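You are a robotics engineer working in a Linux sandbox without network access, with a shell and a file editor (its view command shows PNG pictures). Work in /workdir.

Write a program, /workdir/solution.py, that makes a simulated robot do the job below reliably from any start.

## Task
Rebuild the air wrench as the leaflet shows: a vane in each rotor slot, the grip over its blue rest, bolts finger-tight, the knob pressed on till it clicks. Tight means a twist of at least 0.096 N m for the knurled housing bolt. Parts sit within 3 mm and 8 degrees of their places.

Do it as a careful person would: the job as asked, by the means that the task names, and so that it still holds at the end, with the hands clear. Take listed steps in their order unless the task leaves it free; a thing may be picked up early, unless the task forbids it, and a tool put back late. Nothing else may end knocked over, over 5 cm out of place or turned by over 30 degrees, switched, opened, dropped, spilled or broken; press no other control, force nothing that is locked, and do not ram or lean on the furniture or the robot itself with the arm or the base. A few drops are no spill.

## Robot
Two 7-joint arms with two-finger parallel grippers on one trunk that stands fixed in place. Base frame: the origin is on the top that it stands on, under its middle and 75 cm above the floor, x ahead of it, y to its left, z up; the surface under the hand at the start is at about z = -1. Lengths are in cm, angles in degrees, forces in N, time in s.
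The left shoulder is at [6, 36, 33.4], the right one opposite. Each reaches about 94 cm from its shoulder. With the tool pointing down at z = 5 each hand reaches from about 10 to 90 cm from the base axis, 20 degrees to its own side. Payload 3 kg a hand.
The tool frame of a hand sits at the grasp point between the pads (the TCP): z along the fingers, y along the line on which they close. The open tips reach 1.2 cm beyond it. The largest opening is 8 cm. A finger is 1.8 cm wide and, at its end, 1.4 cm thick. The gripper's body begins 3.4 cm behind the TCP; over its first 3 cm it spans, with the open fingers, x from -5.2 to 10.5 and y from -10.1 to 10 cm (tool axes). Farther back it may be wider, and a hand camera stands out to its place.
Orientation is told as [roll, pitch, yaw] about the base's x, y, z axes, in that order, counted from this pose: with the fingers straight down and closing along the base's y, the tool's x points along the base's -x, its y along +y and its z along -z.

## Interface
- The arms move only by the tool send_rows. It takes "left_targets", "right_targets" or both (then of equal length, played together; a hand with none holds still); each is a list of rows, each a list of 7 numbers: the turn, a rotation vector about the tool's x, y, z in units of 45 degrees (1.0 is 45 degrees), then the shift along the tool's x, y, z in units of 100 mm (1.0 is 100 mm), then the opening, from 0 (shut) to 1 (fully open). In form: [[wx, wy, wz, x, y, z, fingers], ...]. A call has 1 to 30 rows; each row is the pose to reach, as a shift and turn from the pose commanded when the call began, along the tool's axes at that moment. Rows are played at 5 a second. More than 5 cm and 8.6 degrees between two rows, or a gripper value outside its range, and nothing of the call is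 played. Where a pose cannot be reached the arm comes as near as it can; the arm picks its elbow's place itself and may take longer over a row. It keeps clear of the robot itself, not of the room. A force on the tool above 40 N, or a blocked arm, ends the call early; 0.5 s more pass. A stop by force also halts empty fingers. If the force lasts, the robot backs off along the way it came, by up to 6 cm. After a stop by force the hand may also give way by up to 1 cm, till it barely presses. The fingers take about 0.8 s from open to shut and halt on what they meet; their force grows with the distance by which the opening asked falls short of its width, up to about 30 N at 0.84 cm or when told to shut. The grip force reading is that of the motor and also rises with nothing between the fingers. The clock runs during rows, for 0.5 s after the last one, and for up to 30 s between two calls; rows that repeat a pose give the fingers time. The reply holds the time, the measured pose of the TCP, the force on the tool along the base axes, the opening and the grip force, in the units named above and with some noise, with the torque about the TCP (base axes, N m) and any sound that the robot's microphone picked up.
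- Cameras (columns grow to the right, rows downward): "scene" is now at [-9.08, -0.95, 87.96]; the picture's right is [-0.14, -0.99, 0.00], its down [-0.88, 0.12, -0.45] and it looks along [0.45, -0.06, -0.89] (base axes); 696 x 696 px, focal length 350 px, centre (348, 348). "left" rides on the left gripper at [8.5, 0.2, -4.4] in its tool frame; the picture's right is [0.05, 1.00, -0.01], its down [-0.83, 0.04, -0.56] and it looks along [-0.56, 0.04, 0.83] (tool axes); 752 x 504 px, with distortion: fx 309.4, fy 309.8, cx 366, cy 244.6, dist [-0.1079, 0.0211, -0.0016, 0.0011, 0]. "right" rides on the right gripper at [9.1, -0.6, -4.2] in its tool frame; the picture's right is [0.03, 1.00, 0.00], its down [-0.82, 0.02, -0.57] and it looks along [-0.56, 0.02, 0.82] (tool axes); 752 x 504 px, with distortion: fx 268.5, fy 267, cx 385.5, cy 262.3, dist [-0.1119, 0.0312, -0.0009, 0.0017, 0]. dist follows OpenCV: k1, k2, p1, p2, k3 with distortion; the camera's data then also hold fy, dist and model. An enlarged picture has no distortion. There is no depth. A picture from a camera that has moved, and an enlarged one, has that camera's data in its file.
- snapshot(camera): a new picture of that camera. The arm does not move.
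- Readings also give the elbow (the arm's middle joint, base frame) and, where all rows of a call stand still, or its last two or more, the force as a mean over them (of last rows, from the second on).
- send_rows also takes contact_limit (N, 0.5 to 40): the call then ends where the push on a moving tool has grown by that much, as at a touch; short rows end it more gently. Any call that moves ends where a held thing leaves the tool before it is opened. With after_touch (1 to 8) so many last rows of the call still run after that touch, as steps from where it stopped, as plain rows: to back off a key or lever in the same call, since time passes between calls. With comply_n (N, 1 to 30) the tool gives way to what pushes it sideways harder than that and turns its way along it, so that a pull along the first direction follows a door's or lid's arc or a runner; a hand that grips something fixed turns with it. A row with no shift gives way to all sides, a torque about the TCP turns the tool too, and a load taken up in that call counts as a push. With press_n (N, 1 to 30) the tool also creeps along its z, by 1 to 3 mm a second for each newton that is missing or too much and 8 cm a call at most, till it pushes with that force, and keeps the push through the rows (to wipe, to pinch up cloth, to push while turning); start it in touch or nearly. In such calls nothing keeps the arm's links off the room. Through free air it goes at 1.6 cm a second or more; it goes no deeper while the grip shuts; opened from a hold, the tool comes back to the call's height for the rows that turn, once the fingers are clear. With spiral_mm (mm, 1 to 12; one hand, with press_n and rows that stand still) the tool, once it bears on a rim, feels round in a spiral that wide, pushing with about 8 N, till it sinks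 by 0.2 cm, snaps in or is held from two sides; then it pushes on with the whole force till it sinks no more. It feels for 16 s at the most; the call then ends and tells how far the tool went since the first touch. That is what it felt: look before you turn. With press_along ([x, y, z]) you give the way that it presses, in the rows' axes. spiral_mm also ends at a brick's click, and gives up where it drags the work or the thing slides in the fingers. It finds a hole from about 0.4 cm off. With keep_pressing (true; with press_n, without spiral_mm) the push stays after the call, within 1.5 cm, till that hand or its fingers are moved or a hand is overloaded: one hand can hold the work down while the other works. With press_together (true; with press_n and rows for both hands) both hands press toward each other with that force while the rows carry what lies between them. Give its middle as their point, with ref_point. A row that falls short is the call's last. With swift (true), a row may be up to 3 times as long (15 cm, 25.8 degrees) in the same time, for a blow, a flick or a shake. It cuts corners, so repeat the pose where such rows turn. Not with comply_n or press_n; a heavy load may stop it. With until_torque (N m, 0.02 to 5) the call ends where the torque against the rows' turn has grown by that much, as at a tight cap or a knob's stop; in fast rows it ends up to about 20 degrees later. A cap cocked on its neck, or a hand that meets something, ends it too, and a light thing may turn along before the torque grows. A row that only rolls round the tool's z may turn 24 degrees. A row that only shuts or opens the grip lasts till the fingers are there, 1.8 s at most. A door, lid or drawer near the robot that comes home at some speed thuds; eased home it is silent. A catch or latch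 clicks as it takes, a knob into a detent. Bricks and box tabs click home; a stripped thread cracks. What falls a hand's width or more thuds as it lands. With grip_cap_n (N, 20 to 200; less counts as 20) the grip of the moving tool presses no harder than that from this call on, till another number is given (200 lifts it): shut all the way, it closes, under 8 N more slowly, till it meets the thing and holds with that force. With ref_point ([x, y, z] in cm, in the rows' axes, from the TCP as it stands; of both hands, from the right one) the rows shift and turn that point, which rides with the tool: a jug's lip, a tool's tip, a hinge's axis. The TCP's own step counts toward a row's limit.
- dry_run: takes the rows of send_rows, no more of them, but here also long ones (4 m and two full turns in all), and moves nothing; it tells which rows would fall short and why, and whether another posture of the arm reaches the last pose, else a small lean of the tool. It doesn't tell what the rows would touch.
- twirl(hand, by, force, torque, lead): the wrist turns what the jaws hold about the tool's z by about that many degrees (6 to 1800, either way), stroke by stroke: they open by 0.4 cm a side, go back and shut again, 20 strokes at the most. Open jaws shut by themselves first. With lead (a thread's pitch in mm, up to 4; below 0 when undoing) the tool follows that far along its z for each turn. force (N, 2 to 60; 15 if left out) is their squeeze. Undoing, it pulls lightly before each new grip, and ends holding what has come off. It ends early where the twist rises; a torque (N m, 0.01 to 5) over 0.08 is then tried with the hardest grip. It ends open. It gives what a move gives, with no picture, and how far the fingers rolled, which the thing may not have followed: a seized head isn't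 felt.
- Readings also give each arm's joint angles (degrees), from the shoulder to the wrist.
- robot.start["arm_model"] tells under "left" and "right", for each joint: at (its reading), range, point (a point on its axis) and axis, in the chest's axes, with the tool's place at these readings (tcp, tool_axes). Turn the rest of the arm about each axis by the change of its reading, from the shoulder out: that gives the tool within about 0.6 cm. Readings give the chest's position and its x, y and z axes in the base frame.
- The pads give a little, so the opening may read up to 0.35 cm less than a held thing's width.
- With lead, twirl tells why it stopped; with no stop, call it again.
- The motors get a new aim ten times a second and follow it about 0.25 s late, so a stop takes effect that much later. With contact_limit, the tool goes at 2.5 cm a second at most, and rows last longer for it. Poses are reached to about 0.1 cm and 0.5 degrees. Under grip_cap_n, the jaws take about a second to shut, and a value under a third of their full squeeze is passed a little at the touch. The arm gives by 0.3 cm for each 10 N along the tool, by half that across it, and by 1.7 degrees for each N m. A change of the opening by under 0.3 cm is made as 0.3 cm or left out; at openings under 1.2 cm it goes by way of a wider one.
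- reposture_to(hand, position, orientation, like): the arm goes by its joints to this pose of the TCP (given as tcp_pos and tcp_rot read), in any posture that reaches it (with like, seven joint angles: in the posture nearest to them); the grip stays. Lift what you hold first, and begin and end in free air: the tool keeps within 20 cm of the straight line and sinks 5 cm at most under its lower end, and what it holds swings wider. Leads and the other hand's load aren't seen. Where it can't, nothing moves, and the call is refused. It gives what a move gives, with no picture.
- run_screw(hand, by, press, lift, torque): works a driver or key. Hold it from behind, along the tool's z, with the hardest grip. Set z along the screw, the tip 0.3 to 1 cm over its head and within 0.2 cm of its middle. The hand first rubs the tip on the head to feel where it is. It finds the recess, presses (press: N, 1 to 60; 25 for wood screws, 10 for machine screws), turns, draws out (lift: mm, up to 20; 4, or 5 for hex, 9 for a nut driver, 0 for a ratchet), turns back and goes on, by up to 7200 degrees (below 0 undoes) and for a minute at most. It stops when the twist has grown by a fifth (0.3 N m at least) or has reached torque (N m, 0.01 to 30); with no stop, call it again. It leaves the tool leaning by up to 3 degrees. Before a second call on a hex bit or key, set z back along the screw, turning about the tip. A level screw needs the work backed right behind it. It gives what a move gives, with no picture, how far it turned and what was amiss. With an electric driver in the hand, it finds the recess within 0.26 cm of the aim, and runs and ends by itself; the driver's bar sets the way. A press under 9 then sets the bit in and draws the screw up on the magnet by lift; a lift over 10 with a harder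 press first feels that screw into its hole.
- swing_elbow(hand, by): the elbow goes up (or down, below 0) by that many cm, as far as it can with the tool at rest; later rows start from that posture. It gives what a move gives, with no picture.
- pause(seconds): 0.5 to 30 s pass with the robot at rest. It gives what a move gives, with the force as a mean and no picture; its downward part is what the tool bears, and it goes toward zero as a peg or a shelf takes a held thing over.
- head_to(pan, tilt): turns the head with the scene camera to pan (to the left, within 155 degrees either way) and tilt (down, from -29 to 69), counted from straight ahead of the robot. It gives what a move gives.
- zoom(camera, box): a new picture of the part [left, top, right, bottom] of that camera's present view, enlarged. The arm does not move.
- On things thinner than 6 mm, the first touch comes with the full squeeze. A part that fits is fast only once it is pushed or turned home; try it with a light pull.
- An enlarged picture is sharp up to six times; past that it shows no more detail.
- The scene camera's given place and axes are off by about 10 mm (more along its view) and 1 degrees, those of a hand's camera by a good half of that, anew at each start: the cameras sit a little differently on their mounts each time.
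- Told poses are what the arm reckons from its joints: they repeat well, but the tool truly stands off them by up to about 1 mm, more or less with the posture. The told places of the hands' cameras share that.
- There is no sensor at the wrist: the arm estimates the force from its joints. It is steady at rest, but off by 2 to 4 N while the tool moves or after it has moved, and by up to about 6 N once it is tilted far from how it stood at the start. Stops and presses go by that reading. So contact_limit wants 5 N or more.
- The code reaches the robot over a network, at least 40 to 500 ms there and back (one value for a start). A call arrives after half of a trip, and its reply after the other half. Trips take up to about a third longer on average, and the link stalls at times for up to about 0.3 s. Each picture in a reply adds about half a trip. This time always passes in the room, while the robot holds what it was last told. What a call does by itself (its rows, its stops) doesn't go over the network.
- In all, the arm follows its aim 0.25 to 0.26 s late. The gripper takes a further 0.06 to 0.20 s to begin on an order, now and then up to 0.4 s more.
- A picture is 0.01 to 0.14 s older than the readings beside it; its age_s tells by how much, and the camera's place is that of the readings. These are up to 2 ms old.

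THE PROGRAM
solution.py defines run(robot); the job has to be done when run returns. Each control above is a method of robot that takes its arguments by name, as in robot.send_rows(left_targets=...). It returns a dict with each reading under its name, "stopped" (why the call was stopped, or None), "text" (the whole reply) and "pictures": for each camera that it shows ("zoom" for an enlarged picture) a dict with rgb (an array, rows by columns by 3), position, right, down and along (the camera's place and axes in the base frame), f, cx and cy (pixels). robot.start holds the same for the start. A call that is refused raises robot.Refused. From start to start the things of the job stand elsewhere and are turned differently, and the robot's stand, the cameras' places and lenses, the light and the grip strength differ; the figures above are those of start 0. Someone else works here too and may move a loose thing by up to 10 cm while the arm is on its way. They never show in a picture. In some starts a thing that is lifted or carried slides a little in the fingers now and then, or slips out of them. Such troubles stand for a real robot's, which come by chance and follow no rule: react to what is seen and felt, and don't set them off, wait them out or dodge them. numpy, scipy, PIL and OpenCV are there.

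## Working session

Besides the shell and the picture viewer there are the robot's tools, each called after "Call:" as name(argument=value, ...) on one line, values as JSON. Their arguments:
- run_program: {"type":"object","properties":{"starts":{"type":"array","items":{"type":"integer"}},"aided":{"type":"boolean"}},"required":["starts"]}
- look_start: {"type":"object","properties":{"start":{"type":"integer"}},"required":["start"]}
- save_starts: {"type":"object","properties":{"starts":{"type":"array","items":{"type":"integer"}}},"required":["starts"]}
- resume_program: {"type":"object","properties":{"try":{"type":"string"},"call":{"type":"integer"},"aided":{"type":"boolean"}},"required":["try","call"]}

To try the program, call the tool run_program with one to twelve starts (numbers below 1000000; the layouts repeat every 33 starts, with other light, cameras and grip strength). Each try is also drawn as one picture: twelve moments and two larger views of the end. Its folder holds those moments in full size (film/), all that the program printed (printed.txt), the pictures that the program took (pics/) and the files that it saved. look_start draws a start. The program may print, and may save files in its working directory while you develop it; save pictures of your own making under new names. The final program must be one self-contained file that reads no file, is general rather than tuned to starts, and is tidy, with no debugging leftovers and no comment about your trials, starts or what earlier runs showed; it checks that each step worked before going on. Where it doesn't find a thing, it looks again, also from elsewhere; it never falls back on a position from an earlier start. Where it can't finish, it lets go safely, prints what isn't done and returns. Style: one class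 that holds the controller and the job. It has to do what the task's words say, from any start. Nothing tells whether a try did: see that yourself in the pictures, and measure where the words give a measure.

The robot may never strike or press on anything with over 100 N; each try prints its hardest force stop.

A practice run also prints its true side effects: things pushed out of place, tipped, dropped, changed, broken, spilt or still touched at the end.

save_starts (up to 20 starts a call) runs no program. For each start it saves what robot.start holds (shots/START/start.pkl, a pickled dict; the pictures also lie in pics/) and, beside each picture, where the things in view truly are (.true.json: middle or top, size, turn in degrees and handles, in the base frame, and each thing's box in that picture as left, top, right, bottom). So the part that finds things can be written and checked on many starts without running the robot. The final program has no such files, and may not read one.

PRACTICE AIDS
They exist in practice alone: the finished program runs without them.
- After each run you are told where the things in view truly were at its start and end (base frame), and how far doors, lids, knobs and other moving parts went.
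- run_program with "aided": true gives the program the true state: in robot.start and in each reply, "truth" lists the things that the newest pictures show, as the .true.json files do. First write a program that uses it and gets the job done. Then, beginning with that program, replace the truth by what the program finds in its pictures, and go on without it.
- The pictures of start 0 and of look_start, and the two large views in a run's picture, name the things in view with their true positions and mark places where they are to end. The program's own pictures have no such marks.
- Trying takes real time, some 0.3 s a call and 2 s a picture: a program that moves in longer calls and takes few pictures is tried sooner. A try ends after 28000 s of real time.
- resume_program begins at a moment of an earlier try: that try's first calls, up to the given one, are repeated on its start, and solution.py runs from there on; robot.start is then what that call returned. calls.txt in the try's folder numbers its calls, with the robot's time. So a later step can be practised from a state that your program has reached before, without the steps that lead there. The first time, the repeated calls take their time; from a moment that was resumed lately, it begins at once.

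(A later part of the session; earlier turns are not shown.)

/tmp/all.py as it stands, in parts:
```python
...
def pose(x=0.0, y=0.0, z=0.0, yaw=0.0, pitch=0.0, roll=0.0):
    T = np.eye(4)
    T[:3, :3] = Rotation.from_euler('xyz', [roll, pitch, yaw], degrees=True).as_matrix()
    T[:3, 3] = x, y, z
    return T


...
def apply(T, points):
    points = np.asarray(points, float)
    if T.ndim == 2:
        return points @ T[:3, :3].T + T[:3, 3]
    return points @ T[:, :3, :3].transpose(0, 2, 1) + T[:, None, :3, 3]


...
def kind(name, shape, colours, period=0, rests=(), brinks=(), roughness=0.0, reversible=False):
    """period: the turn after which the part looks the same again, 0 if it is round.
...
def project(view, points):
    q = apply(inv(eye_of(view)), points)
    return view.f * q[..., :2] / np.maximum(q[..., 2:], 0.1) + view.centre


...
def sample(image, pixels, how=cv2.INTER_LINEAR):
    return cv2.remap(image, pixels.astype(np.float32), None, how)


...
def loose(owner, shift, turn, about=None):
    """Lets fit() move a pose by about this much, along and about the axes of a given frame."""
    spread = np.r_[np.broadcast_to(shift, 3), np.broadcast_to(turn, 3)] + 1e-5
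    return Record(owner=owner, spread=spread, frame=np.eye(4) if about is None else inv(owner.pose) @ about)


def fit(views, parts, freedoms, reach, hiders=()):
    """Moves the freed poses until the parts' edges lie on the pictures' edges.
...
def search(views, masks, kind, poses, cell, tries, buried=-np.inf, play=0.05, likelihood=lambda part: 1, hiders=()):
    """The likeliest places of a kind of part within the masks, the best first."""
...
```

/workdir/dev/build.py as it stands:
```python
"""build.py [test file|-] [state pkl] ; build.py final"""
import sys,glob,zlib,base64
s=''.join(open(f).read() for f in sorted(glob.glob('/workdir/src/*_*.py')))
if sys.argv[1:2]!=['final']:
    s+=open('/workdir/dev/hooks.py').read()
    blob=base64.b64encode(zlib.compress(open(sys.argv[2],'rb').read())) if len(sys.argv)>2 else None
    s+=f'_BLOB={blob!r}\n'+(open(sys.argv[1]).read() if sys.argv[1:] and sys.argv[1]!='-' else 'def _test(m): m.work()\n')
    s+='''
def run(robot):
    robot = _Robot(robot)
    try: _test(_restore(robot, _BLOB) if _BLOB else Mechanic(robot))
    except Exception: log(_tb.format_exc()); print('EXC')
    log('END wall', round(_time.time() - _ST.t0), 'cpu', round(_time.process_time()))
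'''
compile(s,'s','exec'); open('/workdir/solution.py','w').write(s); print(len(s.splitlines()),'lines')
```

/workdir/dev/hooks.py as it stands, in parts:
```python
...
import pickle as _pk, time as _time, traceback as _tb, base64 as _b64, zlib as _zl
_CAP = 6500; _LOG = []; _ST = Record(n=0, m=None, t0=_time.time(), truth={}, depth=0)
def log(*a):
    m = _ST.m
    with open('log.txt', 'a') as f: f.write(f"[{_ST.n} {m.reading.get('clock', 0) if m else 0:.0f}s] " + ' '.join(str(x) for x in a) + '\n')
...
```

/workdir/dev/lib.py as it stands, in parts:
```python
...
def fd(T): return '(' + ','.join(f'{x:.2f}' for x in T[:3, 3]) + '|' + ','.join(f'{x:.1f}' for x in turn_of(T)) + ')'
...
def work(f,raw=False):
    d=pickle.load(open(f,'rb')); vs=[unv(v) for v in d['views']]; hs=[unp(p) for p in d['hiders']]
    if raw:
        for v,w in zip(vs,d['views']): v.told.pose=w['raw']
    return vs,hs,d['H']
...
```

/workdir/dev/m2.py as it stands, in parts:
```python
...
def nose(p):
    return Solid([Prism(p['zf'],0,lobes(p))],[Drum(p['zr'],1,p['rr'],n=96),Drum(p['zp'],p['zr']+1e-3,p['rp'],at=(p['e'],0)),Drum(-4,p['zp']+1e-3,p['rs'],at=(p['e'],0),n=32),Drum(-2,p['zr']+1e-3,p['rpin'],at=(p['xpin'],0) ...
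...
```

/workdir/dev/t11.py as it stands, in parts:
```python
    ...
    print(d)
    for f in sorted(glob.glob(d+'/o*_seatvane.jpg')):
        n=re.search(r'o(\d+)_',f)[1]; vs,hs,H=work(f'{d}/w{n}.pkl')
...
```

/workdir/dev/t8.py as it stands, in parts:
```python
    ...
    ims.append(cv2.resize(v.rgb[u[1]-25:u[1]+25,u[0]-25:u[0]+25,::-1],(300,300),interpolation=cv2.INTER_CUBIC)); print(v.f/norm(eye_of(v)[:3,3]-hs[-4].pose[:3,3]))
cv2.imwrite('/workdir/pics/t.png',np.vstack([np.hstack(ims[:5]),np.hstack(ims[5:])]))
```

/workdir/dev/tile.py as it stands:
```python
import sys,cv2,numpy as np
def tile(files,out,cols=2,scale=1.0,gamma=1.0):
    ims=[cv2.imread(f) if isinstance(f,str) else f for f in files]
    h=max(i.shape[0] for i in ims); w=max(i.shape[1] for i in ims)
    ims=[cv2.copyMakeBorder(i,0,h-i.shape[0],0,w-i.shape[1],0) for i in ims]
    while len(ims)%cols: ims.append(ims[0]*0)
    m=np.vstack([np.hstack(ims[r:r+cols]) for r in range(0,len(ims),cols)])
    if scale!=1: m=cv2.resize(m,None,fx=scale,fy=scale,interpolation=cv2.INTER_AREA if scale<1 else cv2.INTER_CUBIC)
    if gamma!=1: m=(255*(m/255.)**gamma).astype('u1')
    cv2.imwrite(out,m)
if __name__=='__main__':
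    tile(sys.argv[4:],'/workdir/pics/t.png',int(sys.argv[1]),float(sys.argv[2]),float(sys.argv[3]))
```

```bash
cd /workdir/dev; grep -v "reposture\|  dry" ../runs/047_start17/log.txt | sed 's/find_parts.*\(kno([^ ]* [^ ]*\).*/\1/' | cut -c1-200 | head -24; sed -i 's/_CAP = 6500/_CAP = 10000/' hooks.py; cp -r ../src ../src_048; python3 build.py -
```

```text
[89 167s] ASIDE knob
[95 177s] NOTE drags 663 [[-32.3, -21.4, -6.0], [-32.3, -21.4, -4.4]] ('left', 8, '(-36.51,-20.21,-3.16|y90.0 l60.0)', [-2.9, 7.1, 0.0])
[110 205s]   push 3N left 0.47: -3.41/1 -3.79/4 -3.77/1 xy [-36.56 -21.16] F [ 1. -1.  4.]
[114 216s] TROUBLE the knob has been drawn into the open
[132 232s] kno(16.7,34.1,-0.9|y0.0 l0.2)0.44
[132 232s] ASIDE knob
[140 260s] NOTE drags 701 [[-32.3, -21.3, -6.0], [-32.3, -21.3, -4.4]] ('left', 8, '(-37.92,-18.84,-3.56|y75.0 l50.0)', [7.1, 2.9, 0.0])
[170 290s]   push 3N left 0.45: -3.36/1 -3.77/3 -3.75/1 xy [-28.48 -17.55] F [ 2. -2.  6.]
[174 301s] TROUBLE the knob has been drawn into the open
[192 319s] kno(18.9,27.5,-0.9|y-0.0 l0.1)0.47
[192 319s] ASIDE knob
[192 319s] plan knob (18.89,27.46,-0.86|y-0.0 l0.1) NONE
[194 319s] plan knob (18.89,27.46,-0.86|y-0.0 l0.1) right cost 4.2 w2.35 pick (19.1,27.4,0.7|y150.0 l20.0) put (57.8,-46.1,0.7|y30.0 l20.0) lift 0.00
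[203 346s] close True (18.82,27.43,-0.85|y-0.1 l0.1) chg (-0.06,-0.03,0.02|-0.1,-0.0,-0.1) sup 0.37
[206 348s] still True (-0.04,-0.03,0.00|-0.0,-0.0,-0.0) sup 0.54
[227 378s]   push 4N left 0.64: -3.08/-0 -6.03/6 -6.03/-0 xy [44.46 25.71] F [1. 1. 6.]
[227 378s] let go at (44.46,25.71,-6.03|y-26.0 l0.1) F [1.6, 0.2, 1.0]
[230 382s] END wall 167 cpu 38
2236 lines
```

```bash
cd /workdir; tail -8 solution.py | head -3; grep -c "_CAP = 10000" solution.py; df -h . | tail -1; du -sh runs
```

```text
_BLOB=None
def _test(m): m.work()

1
/dev/vda        252G   15G   68G  18% /
13G	runs
```

Call:
run_program(starts=[16,17,18,19,34,42,47,48])

```text
start 16: the program ran to its end; ended at 2903 s after 1464 calls; force stops 0; side effects: none; picture: runs/048_start16/film.png
truly, at the start (base frame, cm): motor bearing middle [14.3, 8.1, 0.1], turned -96.0 degrees; brass front plate middle [32.7, 45.5, 0.1], turned -24.0 degrees; slotted rotor middle [46.0, -8.0, 3.8], turned -33.0 degrees; dark motor cylinder middle [28.5, 31.6, 1.9], turned 151.0 degrees; silver rear plate middle [8.6, 14.1, 0.5], turned -167.0 degrees; motor bearing middle [33.1, 21.8, 0.1], turned 87.0 degrees; teal wrench housing middle [34.7, -25.2, 3.0], turned -109.0 degrees; black back cover middle [50.9, -28.0, 1.0], turned -82.0 degrees; knurled housing bolt middle [26.6, -23.2, 4.6], turned -89.0 degrees; knurled housing bolt middle [26.7, -27.2, 4.6], turned -89.0 degrees; knurled housing bolt middle [26.8, -31.2, 4.6], turned -89.0 degrees; red power knob middle [45.9, 1.7, 0.5], turned -36.0 degrees; leaflet middle [62.5, 4.6, 12.2], turned -87.0 degrees
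truly, at the end (base frame, cm): brass front plate middle [36.9, 0.7, 5.9], turned -88.0 degrees; dark motor cylinder middle [36.9, 0.7, 8.5], turned -89.0 degrees; motor bearing middle [36.9, 0.7, 5.1], turned 100.0 degrees; teal wrench housing middle [36.7, 6.9, 9.1], turned -89.0 degrees; black back cover middle [36.9, 0.3, 13.7], turned -89.0 degrees; knurled housing bolt middle [37.0, -2.9, 9.9], turned -51.0 degrees; knurled housing bolt middle [39.9, 2.5, 9.9], turned -90.0 degrees; knurled housing bolt middle [33.8, 2.4, 9.9], turned 13.0 degrees; red power knob middle [36.8, 0.7, 14.8], turned -25.0 degrees

start 17: the program ran to its end; ended at 3132 s after 1933 calls; force stops 0; side effects: none; picture: runs/048_start17/film.png
truly, at the start (base frame, cm): motor bearing middle [43.0, 6.0, -0.5], turned -92.0 degrees; brass front plate middle [29.3, 46.4, -0.5], turned 32.0 degrees; slotted rotor middle [52.9, -21.0, 3.1], turned -33.0 degrees; dark motor cylinder middle [42.4, 32.5, 1.3], turned 98.0 degrees; silver rear plate middle [15.2, 4.8, -0.1], turned -40.0 degrees; motor bearing middle [27.7, 10.6, -0.5], turned 70.0 degrees; teal wrench housing middle [29.9, -39.0, 1.9], turned 83.0 degrees; black back cover middle [49.7, -32.6, 0.4], turned 108.0 degrees; knurled housing bolt middle [23.2, -22.6, 4.0], turned -94.0 degrees; knurled housing bolt middle [23.0, -26.6, 4.0], turned -94.0 degrees; knurled housing bolt middle [22.7, -30.6, 4.0], turned -94.0 degrees; red power knob middle [16.6, 33.9, -0.1], turned -84.0 degrees; leaflet middle [59.1, 9.3, 12.2], turned -85.0 degrees
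truly, at the end (base frame, cm): motor bearing middle [35.7, 0.2, 4.5], turned 174.0 degrees; brass front plate middle [35.7, 0.2, 5.3], turned -94.0 degrees; slotted rotor middle [35.6, 0.2, 7.5], turned 25.0 degrees; dark motor cylinder middle [35.6, 0.2, 7.9], turned -91.0 degrees; motor bearing middle [35.6, 0.2, 11.4], turned -22.0 degrees; teal wrench housing middle [36.0, 6.4, 8.5], turned -94.0 degrees; black back cover middle [35.3, 0.4, 13.1], turned 146.0 degrees; knurled housing bolt middle [35.4, -3.3, 9.3], turned -83.0 degrees; knurled housing bolt middle [38.8, 1.8, 9.3], turned -100.0 degrees; knurled housing bolt middle [32.7, 2.2, 9.3], turned 30.0 degrees; red power knob middle [35.6, 0.2, 14.2], turned -149.0 degrees; leaflet middle [59.1, 9.3, 12.2], turned -85.0 degrees

start 18: the program ran to its end; ended at 3166 s after 1811 calls; force stops 0; side effects: none; picture: runs/048_start18/film.png
truly, at the start (base frame, cm): motor bearing middle [20.8, 25.6, 0.0], turned -46.0 degrees; brass front plate middle [41.0, 16.8, 0.0], turned -103.0 degrees; slotted rotor middle [37.2, -10.0, 1.6], turned -60.0 degrees; dark motor cylinder middle [44.2, 28.3, 1.8], turned -62.0 degrees; silver rear plate middle [47.1, 6.6, 0.4], turned 11.0 degrees; motor bearing middle [39.8, 42.9, 0.0], turned 17.0 degrees; teal wrench housing middle [38.4, -21.9, 2.9], turned -92.0 degrees; black back cover middle [61.7, -22.7, 0.9], turned 147.0 degrees; knurled housing bolt middle [26.3, -23.1, 4.5], turned -91.0 degrees; knurled housing bolt middle [26.3, -27.1, 4.5], turned -91.0 degrees; knurled housing bolt middle [26.2, -31.1, 4.5], turned -91.0 degrees; red power knob middle [31.1, 0.4, 0.4], turned -17.0 degrees; leaflet middle [65.1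, 6.4, 13.0], turned -97.0 degrees
truly, at the end (base frame, cm): brass front plate middle [37.7, 0.2, 5.8], turned -91.0 degrees; dark motor cylinder middle [37.7, 0.2, 8.4], turned -92.0 degrees; silver rear plate middle [37.7, 0.2, 11.4], turned -92.0 degrees; motor bearing middle [37.7, 0.2, 11.8], turned -45.0 degrees; teal wrench housing middle [37.8, 6.4, 9.0], turned -91.0 degrees; black back cover middle [37.3, 0.5, 13.6], turned 149.0 degrees; knurled housing bolt middle [37.6, -3.3, 9.8], turned -68.0 degrees; knurled housing bolt middle [40.8, 1.9, 9.8], turned -108.0 degrees; knurled housing bolt middle [34.7, 2.1, 9.8], turned 16.0 degrees; red power knob middle [37.7, 0.2, 14.7], turned 62.0 degrees

start 19: the program ran to its end; ended at 2654 s after 1653 calls; force stops 0; side effects: none; picture: runs/048_start19/film.png
truly, at the start (base frame, cm): motor bearing middle [30.5, 7.9, 0.2], turned 31.0 degrees; brass front plate middle [48.5, 31.0, 0.2], turned -45.0 degrees; slotted rotor middle [18.3, -42.1, 3.8], turned -63.0 degrees; dark motor cylinder middle [13.5, 17.5, 2.0], turned -51.0 degrees; silver rear plate middle [9.4, -6.8, 0.6], turned 148.0 degrees; motor bearing middle [25.0, 16.1, 0.2], turned -142.0 degrees; teal wrench housing middle [32.6, -35.5, 2.6], turned -85.0 degrees; black back cover middle [42.9, -35.9, 1.1], turned -84.0 degrees; knurled housing bolt middle [26.2, -33.8, 4.7], turned -86.0 degrees; knurled housing bolt middle [26.5, -37.7, 4.7], turned -86.0 degrees; knurled housing bolt middle [26.8, -41.7, 4.7], turned -86.0 degrees; red power knob middle [38.2, 6.8, 0.6], turned -85.0 degrees; leaflet middle [58.0, -2.5, 14.1], turned -77.0 degrees
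truly, at the end (base frame, cm): brass front plate middle [35.3, -9.4, 6.0], turned -86.0 degrees; teal wrench housing middle [34.8, -3.3, 9.2], turned -86.0 degrees; black back cover middle [35.3, -9.8, 13.8], turned -86.0 degrees; knurled housing bolt middle [35.5, -13.0, 10.0], turned -82.0 degrees; knurled housing bolt middle [38.2, -7.4, 10.0], turned -86.0 degrees; knurled housing bolt middle [32.1, -7.9, 10.0], turned -80.0 degrees; red power knob middle [35.2, -9.4, 14.9], turned 149.0 degrees

start 34: the program ran to its end; ended at 3064 s after 1702 calls; force stops 0; side effects: none; picture: runs/048_start34/film.png
truly, at the start (base frame, cm): motor bearing middle [30.3, -10.4, -0.3], turned -54.0 degrees; brass front plate middle [41.6, 20.3, -0.3], turned 170.0 degrees; slotted rotor middle [7.1, -15.0, 3.3], turned -62.0 degrees; dark motor cylinder middle [30.5, 41.0, 1.5], turned 57.0 degrees; silver rear plate middle [45.8, 26.2, 0.1], turned -166.0 degrees; motor bearing middle [14.5, -2.1, -0.3], turned 107.0 degrees; teal wrench housing middle [35.8, -25.5, 2.6], turned -93.0 degrees; knurled housing bolt middle [24.2, -26.4, 4.2], turned -97.0 degrees; knurled housing bolt middle [23.7, -30.3, 4.2], turned -97.0 degrees; knurled housing bolt middle [23.3, -34.3, 4.2], turned -97.0 degrees; red power knob middle [44.2, -6.4, 0.1], turned -109.0 degrees; leaflet middle [62.2, -0.4, 13.6], turned -100.0 degrees
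truly, at the end (base frame, cm): silver rear plate middle [37.8, -4.3, 11.1], turned -97.0 degrees; teal wrench housing middle [38.5, 1.8, 8.7], turned -97.0 degrees; black back cover middle [37.5, -4.1, 13.3], turned 143.0 degrees; knurled housing bolt middle [37.4, -7.8, 9.5], turned -63.0 degrees; knurled housing bolt middle [41.1, -2.8, 9.5], turned -97.0 degrees; knurled housing bolt middle [35.0, -2.1, 9.5], turned -143.0 degrees; red power knob middle [37.8, -4.3, 14.4], turned -46.0 degrees

start 42: the program ran to its end; ended at 2683 s after 1488 calls; force stops 0; side effects: none; picture: runs/048_start42/film.png
truly, at the start (base frame, cm): motor bearing middle [43.6, 7.6, 0.4], turned -84.0 degrees; brass front plate middle [43.3, -0.8, 0.4], turned 132.0 degrees; slotted rotor middle [20.7, -31.2, 4.0], turned 125.0 degrees; dark motor cylinder middle [35.8, 16.0, 2.2], turned 59.0 degrees; silver rear plate middle [23.5, 7.4, 0.8], turned 115.0 degrees; motor bearing middle [10.7, 18.0, 0.4], turned 148.0 degrees; teal wrench housing middle [45.9, -43.2, 3.3], turned -48.0 degrees; black back cover middle [49.3, -22.2, 1.3], turned -29.0 degrees; knurled housing bolt middle [29.6, -44.4, 4.9], turned -83.0 degrees; knurled housing bolt middle [30.0, -48.4, 4.9], turned -83.0 degrees; knurled housing bolt middle [30.5, -52.4, 4.9], turned -83.0 degrees; red power knob middle [39.9, 21.8, 0.8], turned 160.0 degrees; leaflet middle [65.2, -13.7, 13.8], turned -86.0 degrees
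truly, at the end (base frame, cm): motor bearing middle [37.6, -19.7, 5.4], turned -118.0 degrees; brass front plate middle [37.5, -19.7, 6.2], turned -82.0 degrees; teal wrench housing middle [36.9, -13.6, 9.4], turned -84.0 degrees; black back cover middle [37.9, -19.5, 14.0], turned 37.0 degrees; knurled housing bolt middle [38.0, -23.2, 10.2], turned 47.0 degrees; knurled housing bolt middle [40.4, -17.6, 10.2], turned 14.0 degrees; knurled housing bolt middle [34.3, -18.3, 10.2], turned -55.0 degrees; red power knob middle [37.6, -19.8, 15.1], turned 107.0 degrees

start 47: the program ran to its end; ended at 2612 s after 1662 calls; force stops 0; side effects: none; picture: runs/048_start47/film.png
truly, at the start (base frame, cm): motor bearing middle [29.6, 16.4, -0.2], turned 175.0 degrees; brass front plate middle [17.6, -2.2, -0.2], turned -64.0 degrees; slotted rotor middle [30.8, -5.8, 3.4], turned 125.0 degrees; dark motor cylinder middle [41.9, 17.4, 1.6], turned 29.0 degrees; silver rear plate middle [63.9, -26.6, 0.2], turned 63.0 degrees; motor bearing middle [13.0, 21.5, -0.2], turned -121.0 degrees; teal wrench housing middle [34.2, -27.3, 2.7], turned -103.0 degrees; black back cover middle [41.2, 42.6, 0.7], turned -48.0 degrees; knurled housing bolt middle [24.7, -29.8, 4.3], turned -95.0 degrees; knurled housing bolt middle [24.4, -33.8, 4.3], turned -95.0 degrees; knurled housing bolt middle [24.1, -37.8, 4.3], turned -95.0 degrees; red power knob middle [49.9, 27.1, 0.2], turned -20.0 degrees; leaflet middle [58.0, -0.5, 12.0], turned -98.0 degrees
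truly, at the end (base frame, cm): motor bearing middle [37.5, -7.2, 4.8], turned 111.0 degrees; slotted rotor middle [37.5, -7.2, 7.8], turned -162.0 degrees; dark motor cylinder middle [37.5, -7.3, 8.2], turned -94.0 degrees; teal wrench housing middle [37.9, -1.1, 8.8], turned -94.0 degrees; black back cover middle [37.4, -7.6, 13.4], turned -95.0 degrees; knurled housing bolt middle [37.2, -10.7, 9.6], turned -119.0 degrees; knurled housing bolt middle [40.7, -5.7, 9.6], turned -103.0 degrees; knurled housing bolt middle [34.6, -5.2, 9.6], turned -13.0 degrees; red power knob middle [37.5, -7.2, 14.5], turned -125.0 degrees

start 48: the program ran to its end; ended at 3025 s after 1768 calls; force stops 1, the hardest at 40 N; side effects: none; picture: runs/048_start48/film.png
truly, at the start (base frame, cm): motor bearing middle [26.3, 18.1, -0.5], turned -1.0 degrees; brass front plate middle [30.8, 26.1, -0.5], turned -51.0 degrees; slotted rotor middle [33.5, -22.2, 1.1], turned -111.0 degrees; dark motor cylinder middle [45.3, 4.0, 1.3], turned -100.0 degrees; silver rear plate middle [6.9, 12.4, -0.1], turned -28.0 degrees; motor bearing middle [23.6, 30.4, -0.5], turned 135.0 degrees; teal wrench housing middle [39.3, -20.7, 2.4], turned -75.0 degrees; black back cover middle [45.6, -16.2, 0.4], turned -112.0 degrees; knurled housing bolt middle [26.2, -23.2, 4.0], turned -86.0 degrees; knurled housing bolt middle [26.5, -27.2, 4.0], turned -86.0 degrees; knurled housing bolt middle [26.8, -31.1, 4.0], turned -86.0 degrees; red power knob middle [46.4, 15.5, -0.1], turned 133.0 degrees; leaflet middle [63.1, 9.1, 13.0], turned -84.0 degrees
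truly, at the end (base frame, cm): dark motor cylinder middle [35.3, 1.2, 7.9], turned -85.0 degrees; teal wrench housing middle [34.8, 7.3, 8.5], turned -86.0 degrees; black back cover middle [35.4, 0.8, 13.1], turned -86.0 degrees; knurled housing bolt middle [35.5, -2.4, 9.3], turned -5.0 degrees; knurled housing bolt middle [38.2, 3.2, 9.3], turned -97.0 degrees; knurled housing bolt middle [32.1, 2.7, 9.3], turned -4.0 degrees; red power knob middle [35.3, 1.2, 14.2], turned 67.0 degrees
```

```bash
cd /workdir/dev; ./tr 048 | cut -c1-1500; cat an
```

```text
## 048_start16 knob18 [1464 2902s] END wall 2950 cpu 173
   cyli4 @385 SLIP lost
## 048_start17 knob18 [1933 3132s] END wall 4270 cpu 311
   fron2 @302 unseated
   cyli4 @409 refuted
   vane8 @750 noentry refuted scan
   vane10 @1021 noslot
   bear12 @1166 unseated
   cove14 @1298 SLIP lost
   knob18 @1795 drag*2
## 048_start18 knob18 [1811 3166s] END wall 3849 cpu 240
   make @100 aside-roto
   rear11 @1083 noentry
   bear12 @1227 unseated
## 048_start19 knob18 [1653 2654s] END wall 3084 cpu 197
   make @88 aside-knob
   bear12 @1014 unseated
   cove14 @1136 SLIP lost
## 048_start34 knob18 [1702 3063s] END wall 3698 cpu 251
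   init @103 scan*2
   make @124 aside-knob
   fron2 @368 unseated
   bear12 @941 unseated*2
   bolt16 @1189 refuted
   bolt17 @1339 SLIP lost scan
## 048_start42 knob18 [1488 2682s] END wall 3390 cpu 157
   cyli4 @378 refuted
   bear12 @902 unseated
## 048_start47 knob18 [1662 2612s] END wall 4379 cpu 191
   bear0 @134 moved
   bear12 @892 SLIP lost unseated
   knob18 @1571 SLIP lost
## 048_start48 knob18 [1768 3025s] END wall 4014 cpu 468
   init @103 scan*7
   make @165 aside-roto
   bear12 @1034 unseated*2
   hous13 @1088 refuted
   bolt15 @1233 SLIP lost
   tigh @1554 F40 unseated [1598 2470s] TROUBLE LookupError('a bolt is not tight')
#!/usr/bin/env python3
"""an RUNPREFIX [width] [max lines]: anomalies only"""
import sys,glob,re
W=int(sys.argv[2]) if len(sys.argv)>2 else 130; N=int(sys.argv[3]) if len(sys.argv)>3 else 14
for d in sorted(glob.glob(f'/workdir/runs/{sys.argv[1]}*'),key=lambda d:int(d.split('start')[-1])):
    step=''; L=open(d+'/log.txt').read().splitlines(); out={}
    for i,l in enumerate(L):
        if '=====' in l: w=l.split('=====')[1].split('wall')[0].split(); step=w[0][:4]+(w[-1] if w[-1].isdigit() else ''); continue
        if re.search('  dry |too hard|torque grew|show SLID|reposture|^ +raise|^LookupError|NOT SEATED housing|END',l): continue
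        m=re.search(r'push (\d+)N left (\S+):',l)
        if re.search('TROUBLE|SLID|NOT SEATED|stopped in|ASIDE|REFUSED|NONE|Error|thud|out of reach|Stopped|NOTE',l) or m and int(m[1])<12 and float(m[2])>0.25 and step[:4] not in ('hous','make'):
            l=re.sub(r'\s+',' ',l)
            for a,b in (('send_rows ',''),(r'stopped in row \d+ \(\w+ hand\): ',''),(r'the force on the tool passed its limit at (\d+).*',r'FORCE \1'),('the force on the tool changed.*','TOUCH'),(r'LookupError',''),(r"None \{'\w+ hand out of reach.*?\(row \d+:",'REACH'),(r' \{[^{}]*\} \[',' ['),(r' in nose \(.*?\)',''),(r'F \[.*?\] gap \S+','')): l=re.sub(a,b,l)
            out.setdefault(step+re.sub(r'[-\d.,]+','',l)[:28],[]).append(f'{step:6} '+l[:W])
    print('##',d.split('/')[-1],step,L[-1])
    for v in list(out.values())[:N]: print(v[0],f'x{len(v)}' if len(v)>1 else '')
```

```bash
cd /workdir/dev; ./seg 048_start48 1535 1660 190 | grep -v "  dry\|reposture" | head -40; echo ------; ./seg 048_start17 1005 1050 170 | grep -v "  dry\|reposture" | head -30
```

```text
[1539 2342s]    send_rows left {'until_torque': 0.16} [35.58, -2.48, 13.7] F [-1.4, 1.1, 0.5] gap 1.28 stopped in row 4 (left hand): the torque grew by the amount asked; the commanded pose i
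[1543 2347s]    send_rows left {'until_torque': 0.15571428571428572} [35.59, -2.5, 13.69] F [1.1, -0.3, 0.7] gap 1.28 stopped in row 3 (left hand): the torque grew by the amount asked; the c
[1547 2352s] SEATED bolt (-0.00,-0.00,0.00|-0.1,0.3,-0.0) in nose (3.56,-0.01,-0.80|y85.5 l0.3) sup 0.41
[1547 2352s] ===== tighten wall 3201
[1554 2362s]    twirl left {'hand': 'left', 'by': 600, 'force': 15, 'lead': 0.8} [38.23, 3.06, 14.71] F [-1.0, 0.1, 0.3] gap 2.18 the force on the tool passed its limit at 40 N (the readings
[1566 2388s]    send_rows left {'until_torque': 0.16} [38.29, 3.1, 13.7] F [-6.7, 4.4, -0.2] gap 1.34 None 
[1570 2400s]    send_rows left {'until_torque': 0.15571428571428572} [38.27, 3.12, 13.7] F [-0.1, 0.3, 1.0] gap 1.38 stopped in row 13 (left hand): the torque grew by the amount asked; the c
[1574 2408s]    send_rows left {'until_torque': 0.15142857142857144} [38.26, 3.09, 13.7] F [-5.5, 1.0, 1.0] gap 1.41 None 
[1578 2420s]    send_rows left {'until_torque': 0.14714285714285713} [38.26, 3.09, 13.74] F [-4.4, 2.5, -0.1] gap 1.34 None 
[1582 2431s]    send_rows left {'until_torque': 0.14285714285714285} [38.27, 3.12, 13.72] F [-4.7, 0.8, 1.3] gap 1.38 None 
[1586 2443s]    send_rows left {'until_torque': 0.13857142857142857} [38.26, 3.09, 13.71] F [-7.4, 2.8, 2.5] gap 1.38 None 
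[1590 2454s]    send_rows left {'until_torque': 0.13428571428571429} [38.24, 3.1, 13.71] F [-7.3, 5.1, 4.6] gap 1.34 None 
[1594 2465s]    send_rows left {'until_torque': 0.13} [38.3, 3.16, 13.69] F [0.6, -0.1, 0.2] gap 1.38 stopped in row 5 (left hand): the torque grew by the amount asked; the commanded pose is
[1598 2470s] NOT SEATED bolt (0.00,-0.00,0.37|-0.0,-0.1,-0.0) in nose (-1.79,3.11,-0.43|y85.5 l0.1) sup 0.48
[1598 2470s] TROUBLE LookupError('a bolt is not tight')
[1618 2494s] find_parts 1 None kno(46.5,15.4,-1.0|y-0.0 l0.1)0.51
[1618 2494s] ===== tighten wall 3405
[1632 2521s]    twirl left {'hand': 'left', 'by': 600, 'force': 15, 'lead': 0.8} [38.23, 3.07, 14.7] F [-0.5, 0.8, 1.4] gap 2.18 None {'fingers rolled': 600.0, 'strokes': 5}
[1637 2566s]    twirl left {'hand': 'left', 'by': 600, 'force': 15, 'lead': 0.8} [38.19, 3.09, 14.67] F [0.1, 0.4, 0.3] gap 2.18 None {'fingers rolled': 600.0, 'strokes': 5}
[1642 2612s]    twirl left {'hand': 'left', 'by': 600, 'force': 15, 'lead': 0.8} [38.24, 3.09, 14.83] F [-1.4, -0.5, 0.2] gap 2.24 it turns too hard, or the strokes slip, at about 0.20 N m {
[1651 2670s]    send_rows left {'until_torque': 0.16} [38.33, 3.12, 13.71] F [-0.4, -0.2, -0.5] gap 1.28 None 
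[1655 2683s]    send_rows left {'until_torque': 0.15571428571428572} [38.28, 3.11, 13.75] F [-1.2, -0.7, 0.5] gap 1.31 stopped in row 20 (left hand): the torque grew by the amount asked; the
[1659 2694s]    send_rows left {'until_torque': 0.15142857142857144} [38.26, 3.12, 13.72] F [-2.6, 0.9, 1.1] gap 1.28 stopped in row 2 (left hand): the torque grew by the amount asked; the c
------
[1007 1306s]   push 4N left 0.00: 5.09/-2 4.51/-2 xy [ 1.3  -0.68] F [ 2. -1.  0.]
[1009 1306s] load ok (0.00,0.00,-0.01|-0.0,0.0,0.0) sup 0.55
[1016 1314s]   push 6N left 0.05: 4.24/-1 3.17/-0 xy [ 1.35 -0.71] F [ 2. -2.  3.]
[1016 1314s] let go at (1.35,-0.71,3.17|y-27.6 l0.1) F [2.4, -2.2, 3.0]
[1021 1318s] TROUBLE LookupError('the vane is not in its slot')
[1041 1342s] find_parts 5 None hou(30.7,-32.4,-0.7|y82.5 l10.1)0.70 cov(49.5,-32.8,-0.9|y107.9 l0.7)0.58 rea(15.1,4.9,-0.9|y-40.4 l0.4)0.68 bea(27.7,10.6,-0.9|y-0.0 l0.1)
[1041 1342s] ===== vane 10 wall 1601
[1041 1342s] NOTE second look
[1049 1361s] SEATED vane (0.00,-0.00,0.00|0.0,0.0,-0.0) in nose (1.30,-0.70,0.50|y-27.7 l0.0) sup 0.55
```

```bash
cd /workdir/dev; grep "passed its limit" ../runs/048_start48/log.txt | cut -c100-400; cat > tw <<'EOF'
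#!/usr/bin/env python3
"""tw RUNPREFIX: tightening digest"""
import sys,glob,re
for d in sorted(glob.glob(f'/workdir/runs/{sys.argv[1]}*'),key=lambda d:int(d.split('start')[-1])):
    o=''
    for l in open(d+'/log.txt'):
        if '===== tighten' in l: o+=' | '
        elif ' twirl ' in l: o+='T'+('h' if 'too hard' in l else 'F' if 'passed its' in l else '' if 'None {' in l else '?')+' '
        elif 'until_torque' in l:
            m=re.search(r'stopped in row (\d+)',l); f=eval(re.search(r'F (\[.*?\])',l)[1]); o+=(m[1] if m else '-')+'(%.0f,%s) '%((f[0]**2+f[1]**2)**.5,re.search(r'gap (\S+)',l)[1][2:])
    print(d.split('start')[-1],o)
EOF
chmod +x tw; ./tw 048
```

```text
1] F [-1.0, 0.1, 0.3] gap 2.18 the force on the tool passed its limit at 40 N (the readings are from after the stop); the commanded pose is n {'fingers rolled': 130.0, 'strokes': 2}
16  | T T T Th 4(1,29) 4(0,29)  | T T T Th 7(1,29) 7(1,29)  | T T T T T T T 18(1,27) 5(1,29) 
17  | T T T T T T T 3(4,28) 3(3,28)  | T T T Th 8(3,28) 11(3,28)  | T T T Th 3(1,28) 6(3,28) 
18  | T T T T Th 2(3,29) 2(1,29)  | T T T Th 2(1,27) 2(0,29)  | T T T Th 15(2,29) 3(1,29) 
19  | T T T Th 7(4,29) 6(2,29)  | T T T Th 3(1,28) 6(2,28)  | T T T Th 4(3,29) 4(3,28) 
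34  | T T T Th 6(1,26) 4(2,28)  | T T T T T T Th 8(2,28) 7(2,28)  | T T T T T Th 2(1,28) 2(1,28) 
42  | T T T T T T T 3(2,26) 3(2,26)  | T T T Th 3(3,26) 2(2,26)  | T T T Th 8(1,29) -(3,26) 3(1,29) 
47  | T T T T T T T 19(1,29) 18(1,29)  | T T T Th 10(1,29) 3(1,29)  | T T T Th 17(1,29) -(1,29) 11(1,29) 
48  | T T T Th 4(2,28) 3(1,28)  | TF -(8,34) 13(0,38) -(6,41) -(5,34) -(5,38) -(8,38) -(9,34) 5(1,38)  | T T Th -(0,28) 20(1,31) 2(3,28)  | T T T Th 10(1,28) 2(0,31) 
```

```bash
cd /workdir/dev; cat > vn.py <<'EOF'
"""vn.py RUNPREFIX: the rotor after the last vane, for each start"""
from lib import *
ims=[]
for d in sorted(glob.glob(f'/workdir/runs/{sys.argv[1]}*'),key=lambda d:int(d.split('start')[-1])):
    fs=sorted(glob.glob(d+'/o*_seatvane.jpg'))
    if not fs: continue
    vs,hs,H=work(d+'/w'+fs[-1].split('/')[-1][1:5]+'.pkl'); nose=hs[0]
    x,y=np.meshgrid(np.linspace(-3.2,3.2,250),np.linspace(3.2,-3.2,250))
    im=sample(vs[0].rgb,project(vs[0],apply(nose.pose,np.stack([x,y,0*x+4.85],-1))))[...,::-1]
    im=(255*(im/255.)**.6).astype('u1').copy(); cv2.putText(im,d.split('start')[-1],(4,18),0,.6,(0,255,255),2); ims.append(im)
n=min(len(ims),5 if len(ims)>8 else 4); ims+=[0*ims[0]]*(-len(ims)%n)
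cv2.imwrite('/workdir/pics/t.png',np.vstack([np.hstack(ims[k:k+n]) for k in range(0,len(ims),n)]))
EOF
export OMP_NUM_THREADS=1; python3 vn.py 048; ./seg 048_start17 735 830 170 | grep -v "  dry\|reposture\|load ok" | head -24; ./seg 048_start42 370 420 170 | grep -v "  dry\|reposture" | head; ./seg 048_start17 400 450 170 | grep -v "  dry\|reposture" | head -8
```

```text
[737 933s] load SLID (-0.17,-0.03,0.22|0.0,-1.6,-0.0) sup 0.42
[742 940s] show SLID (0.15,0.03,-0.22|0.0,1.7,0.0) sup 0.54
[749 949s] load SLID (-0.19,-0.06,0.23|-0.1,-2.1,-0.1) sup 0.40
[750 953s] TROUBLE LookupError('the vane does not go in')
[761 970s]   push 4N left 2.77: -2.77/1 -3.41/3 -3.41/7 -3.39/1 xy [ -8.46 -12.1 ] F [ 1.  1. 17.]
[761 970s] let go at (-8.46,-12.10,-3.39|y90.0 l2.3) F [2.8, -1.4, 1.0]
[782 992s] find_parts 5 None hou(30.7,-32.4,-0.7|y82.5 l10.1)0.71 cov(49.5,-32.8,-0.9|y107.9 l0.7)0.57 rea(15.1,4.9,-0.9|y-40.4 l0.4)0.67 bea(27.7,10.6,-0.9|y0.0 l0.1)0.6
[782 992s] ===== vane 8 wall 1213
[784 992s] plan vane (24.14,9.53,1.81|y-4.1 l2.3) left cost 2.5 w0.25 pick (24.7,9.6,6.4|y175.9 l2.3) put (34.6,2.1,10.3|y-60.9 l0.0) lift 1.00
[793 1011s] close False (24.14,9.53,1.81|y-4.1 l2.3) chg (0.00,0.00,0.00|0.0,-0.0,0.0) sup 0.40
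[793 1011s] TROUBLE LookupError('the vane is not where it was')
[812 1030s] find_parts 5 None hou(30.7,-32.4,-0.7|y82.5 l10.1)0.75 cov(49.5,-32.8,-0.9|y107.9 l0.8)0.57 rea(15.1,4.9,-0.9|y-40.5 l0.5)0.67 bea(27.7,10.6,-0.9|y-0.0 l0.1)0
[812 1030s] ===== vane 8 wall 1248
[820 1030s] find_parts 5 None hou(30.7,-32.4,-0.7|y82.5 l10.1)0.75 cov(49.5,-32.8,-0.9|y107.9 l0.7)0.57 rea(15.1,4.9,-0.9|y-40.5 l0.5)0.67 bea(27.7,10.6,-0.9|y-0.0 l0.1)0
[378 563s] close False (35.85,15.94,-0.05|y58.9 l0.3) chg (0.00,0.00,0.00|0.0,0.0,-0.0) sup 0.70
[378 563s] TROUBLE LookupError('the cylinder is not where it was')
[398 586s] find_parts 6 None hou(50.1,-47.8,-0.1|y-48.1 l0.3)0.74 cov(48.9,-22.0,-0.0|y91.4 l0.2)0.52 cyl(41.3,16.5,-0.0|y58.0 l0.4)0.72 rea(23.6,7.4,-0.0|y114.3 l0.2)0.6
[398 586s] ===== cylinder 4 wall 625
[400 586s] plan cylinder (41.32,16.47,-0.04|y58.0 l0.4) left cost 0.9 w5.6 pick (41.3,16.5,4.0|y-92.0 l0.4) put (37.5,-19.7,10.6|y126.6 l0.0) lift 0.00
[409 611s] close True (41.23,16.55,-0.06|y57.8 l0.1) chg (0.02,0.12,-0.02|0.5,0.0,-0.3) sup 0.63
[412 613s] still True (-0.02,-0.02,0.00|-0.0,0.0,0.0) sup 0.81
[401 536s] plan cylinder (42.54,32.67,-0.86|y97.9 l0.4) left cost 0.9 w5.6 pick (42.5,32.6,3.1|y-22.1 l0.4) put (35.6,0.2,9.7|y146.4 l0.0) lift 0.00
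[409 546s] close False (42.54,32.67,-0.86|y97.9 l0.4) chg (0.00,0.00,0.00|0.0,-0.0,-0.0) sup 0.76
[409 546s] TROUBLE LookupError('the cylinder is not where it was')
[428 565s] find_parts 6 None hou(30.7,-32.4,-0.7|y82.5 l10.1)0.68 cov(49.5,-32.8,-0.9|y107.9 l0.8)0.57 cyl(47.6,40.6,-0.8|y99.5 l0.4)0.74 rea(15.1,4.9,-0.9|y-40.5 l0.5)0.
[428 565s] ===== cylinder 4 wall 617
[430 565s] plan cylinder (47.58,40.59,-0.85|y99.5 l0.4) left cost 1.2 w5.6 pick (47.6,40.6,3.2|y49.5 l0.4) put (35.6,0.2,9.7|y-143.6 l0.0) lift 0.00
[438 584s] close True (47.31,40.30,-0.91|y99.5 l0.2) chg (-0.24,0.32,-0.06|0.3,0.3,0.0) sup 0.67
[441 586s] still True (-0.02,0.01,0.00|-0.0,-0.0,-0.0) sup 0.71
```

View /workdir/pics/t.png

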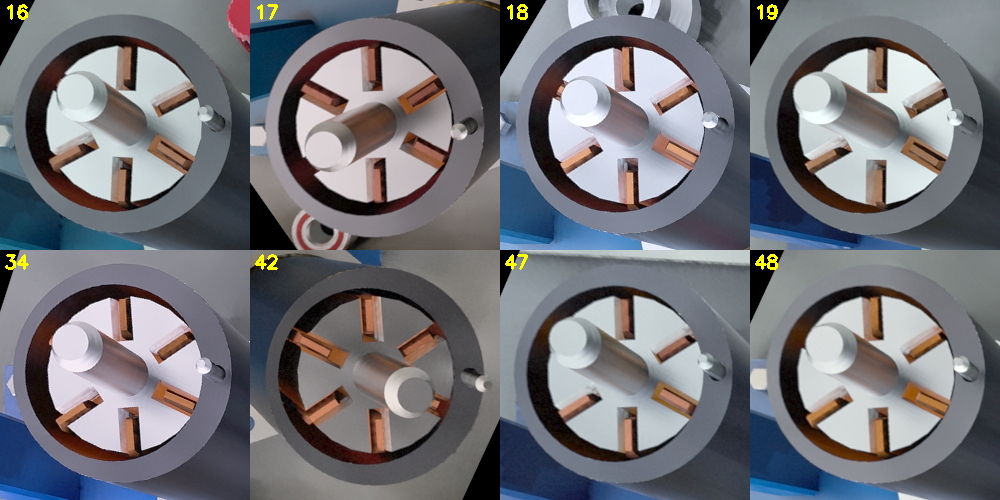

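```bash
cd /workdir/dev; ./seg 048_start17 655 735 170 | grep -v "  dry\|reposture" | head -14; python3 tile.py 1 0.9 1 ../runs/048_start17/o0742_loadvane.jpg ../runs/048_start17/o0749_loadvane.jpg
```

```text
[657 837s]   push 6N left 0.05: 4.21/2 1.85/0 xy [-1.51  0.82] F [ 4. -0.  1.]
[657 837s] let go at (-1.51,0.82,1.85|y-26.8 l0.1) F [2.0, -1.2, 0.9]
[662 841s] SEATED vane (0.00,0.00,0.00|0.0,0.0,-0.0) in nose (-1.48,0.73,0.50|y153.3 l0.0) sup 0.50
[662 841s] ===== vane 8 wall 1014
[664 841s] plan vane (24.26,9.77,-0.27|y-5.4 l0.9) left cost 2.5 w0.25 pick (24.0,9.9,4.3|y-5.5 l10.0) put (34.7,1.9,10.3|y-60.7 l10.0) lift 1.15
[674 857s] close True (24.19,9.57,-0.37|y-4.2 l2.5) chg (-0.05,-0.19,-0.11|-1.1,1.5,1.2) sup 0.38
[677 859s] still True (0.00,0.03,0.00|0.0,0.0,0.0) sup 0.34
[684 867s] show ok (-0.02,0.06,0.10|-1.1,-2.2,0.2) sup 0.49
[688 872s] load SLID (-0.12,-0.06,0.13|-0.1,-2.9,-0.1) sup 0.41
[693 880s] show SLID (0.08,0.06,-0.17|0.2,3.0,0.0) sup 0.53
[699 887s] load SLID (-0.10,-0.07,0.18|-0.1,-1.3,-0.0) sup 0.48
[704 894s] show SLID (0.10,0.06,-0.16|0.1,1.4,0.0) sup 0.51
[708 899s] load SLID (-0.17,-0.03,0.22|0.0,-1.8,-0.0) sup 0.46
[713 905s] show SLID (0.20,0.03,-0.22|-0.2,1.6,0.1) sup 0.54
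```

View /workdir/pics/t.png

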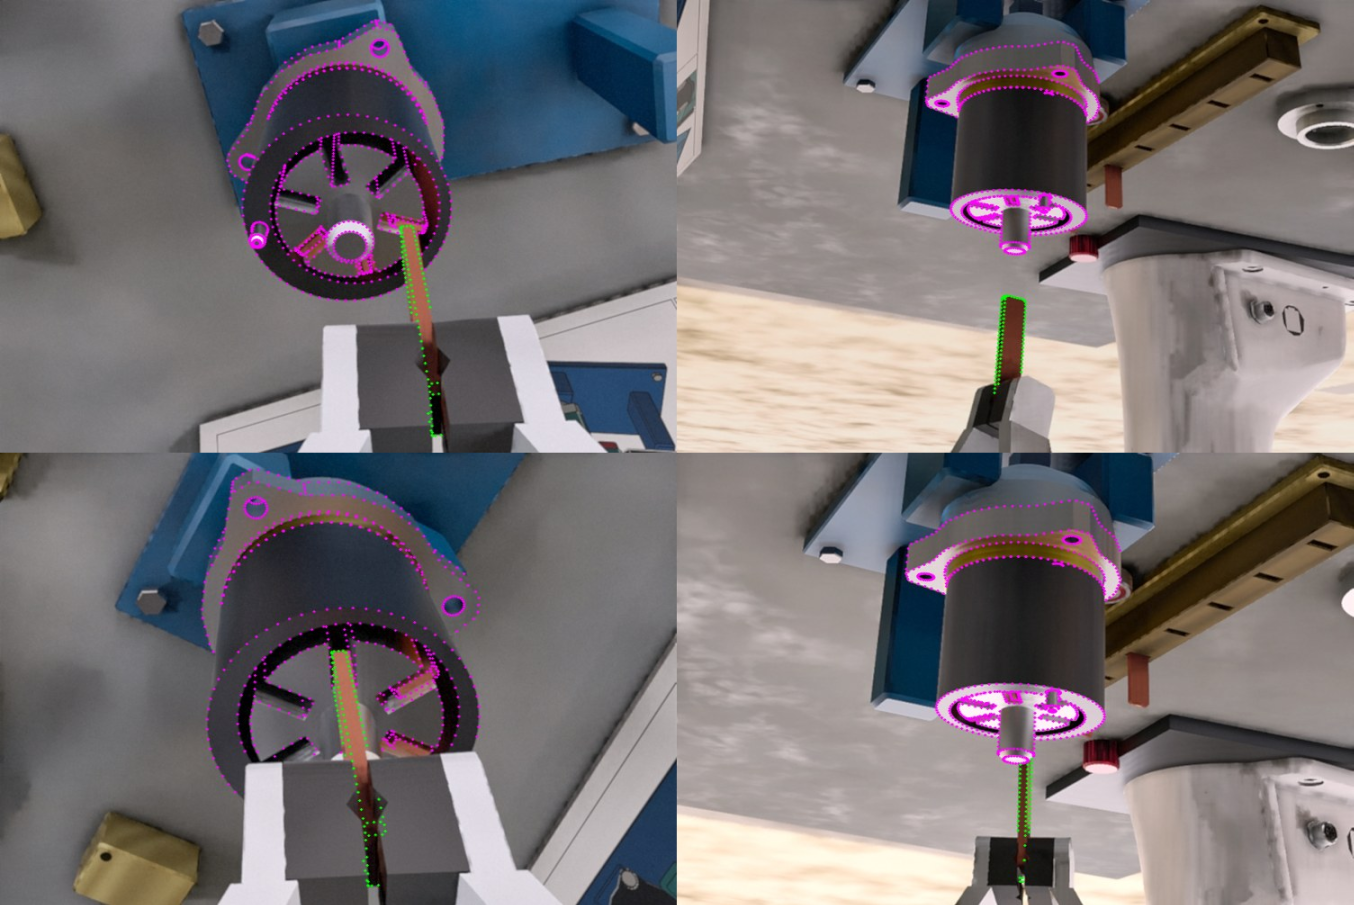

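```bash
cd /workdir/dev; cat > t43.py <<'EOF'
from lib import *
import re
for d in sorted(glob.glob('../runs/048_*')+glob.glob('../runs/038_*')+glob.glob('../runs/032_*')):
    L=open(d+'/log.txt').read().splitlines()
    for i,l in enumerate(L):
        if 'load SLID' in l:
            n=int(l[1:].split()[0]); vs,hs,H=work(f'{d}/w{n:04d}.pkl'); part=hs[-4]; pinch=H@pose(z=-.8); T=part.pose; out=[]
            for sh,tu in ((.012,.1),(.04,.4)):
                fit(vs,[part],[loose(part,sh,tu,pinch)],.1,hs); out.append(part.support)
            nxt=next((x for x in L[i+1:] if ' show ' in x or 'TROUBLE' in x or 'let go' in x),'')
            print(d[8:],n,part.kind.name[:4],np.round(out,2),fd(inv(T)@part.pose),l.split('SLID')[1],'|',nxt.split('] ')[-1][:44])
EOF
export OMP_NUM_THREADS=1; python3 t43.py
```

```text
032_start10 1338 knob [0.2 0.2] (0.03,0.06,-0.02|0.1,-0.0,-0.0)  (-0.00,-0.02,-1.37|-1.6,-4.4,0.1) sup 0.32 | let go at (-0.02,0.03,8.22|y-99.5 l4.7) F [0
032_start12 311 roto [0.29 0.45] (0.01,-0.01,-0.08|0.3,0.0,3.6)  (0.02,-0.02,-0.04|0.2,-0.1,6.7) sup 0.45 | show ok (0.01,0.04,0.00|0.2,0.1,-1.9) sup 0.
032_start2 980 hous [0.28 0.35] (-0.04,0.03,0.11|-0.3,-0.3,-0.1)  (-0.11,0.00,-0.40|-0.0,1.4,0.0) sup 0.52 | show ok (0.04,-0.01,-0.03|0.0,-0.6,-0.0) sup
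038_start17 1379 cove [0.1  0.13] (0.04,0.00,0.02|-0.4,0.4,-0.2)  (-0.01,0.03,-0.59|-0.1,0.4,-0.1) sup 0.38 | let go at (0.07,0.02,6.57|y-119.2 l0.4) F [1
048_start17 352 roto [0.3  0.33] (-0.04,0.04,-0.02|0.2,-0.1,-0.7)  (-0.01,0.00,-0.08|0.1,-0.2,4.9) sup 0.43 | show ok (-0.01,-0.03,-0.02|-0.1,0.2,-0.2) su
048_start17 688 vane [0.22 0.39] (-0.10,-0.06,0.04|-0.0,0.1,-0.3)  (-0.12,-0.06,0.13|-0.1,-2.9,-0.1) sup 0.41 | show SLID (0.08,0.06,-0.17|0.2,3.0,0.0) sup 
048_start17 699 vane [0.29 0.43] (-0.05,-0.09,0.06|-0.1,0.0,-0.3)  (-0.10,-0.07,0.18|-0.1,-1.3,-0.0) sup 0.48 | show SLID (0.10,0.06,-0.16|0.1,1.4,0.0) sup 
048_start17 708 vane [0.17 0.47] (-0.02,-0.09,-0.01|0.6,0.1,0.1)  (-0.17,-0.03,0.22|0.0,-1.8,-0.0) sup 0.46 | show SLID (0.20,0.03,-0.22|-0.2,1.6,0.1) sup
048_start17 726 vane [0.3  0.39] (-0.07,-0.02,0.04|0.1,0.1,-0.3)  (-0.16,-0.00,0.19|0.1,-1.3,-0.0) sup 0.44 | show SLID (0.17,0.03,-0.18|-0.0,1.1,0.0) sup
048_start17 737 vane [0.25 0.36] (-0.07,-0.06,0.03|0.1,0.1,-0.2)  (-0.17,-0.03,0.22|0.0,-1.6,-0.0) sup 0.42 | show SLID (0.15,0.03,-0.22|0.0,1.7,0.0) sup 
048_start17 749 vane [0.27 0.37] (-0.06,-0.06,0.02|0.0,0.1,-0.3)  (-0.19,-0.06,0.23|-0.1,-2.1,-0.1) sup 0.40 | TROUBLE LookupError('the vane does not go in
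```

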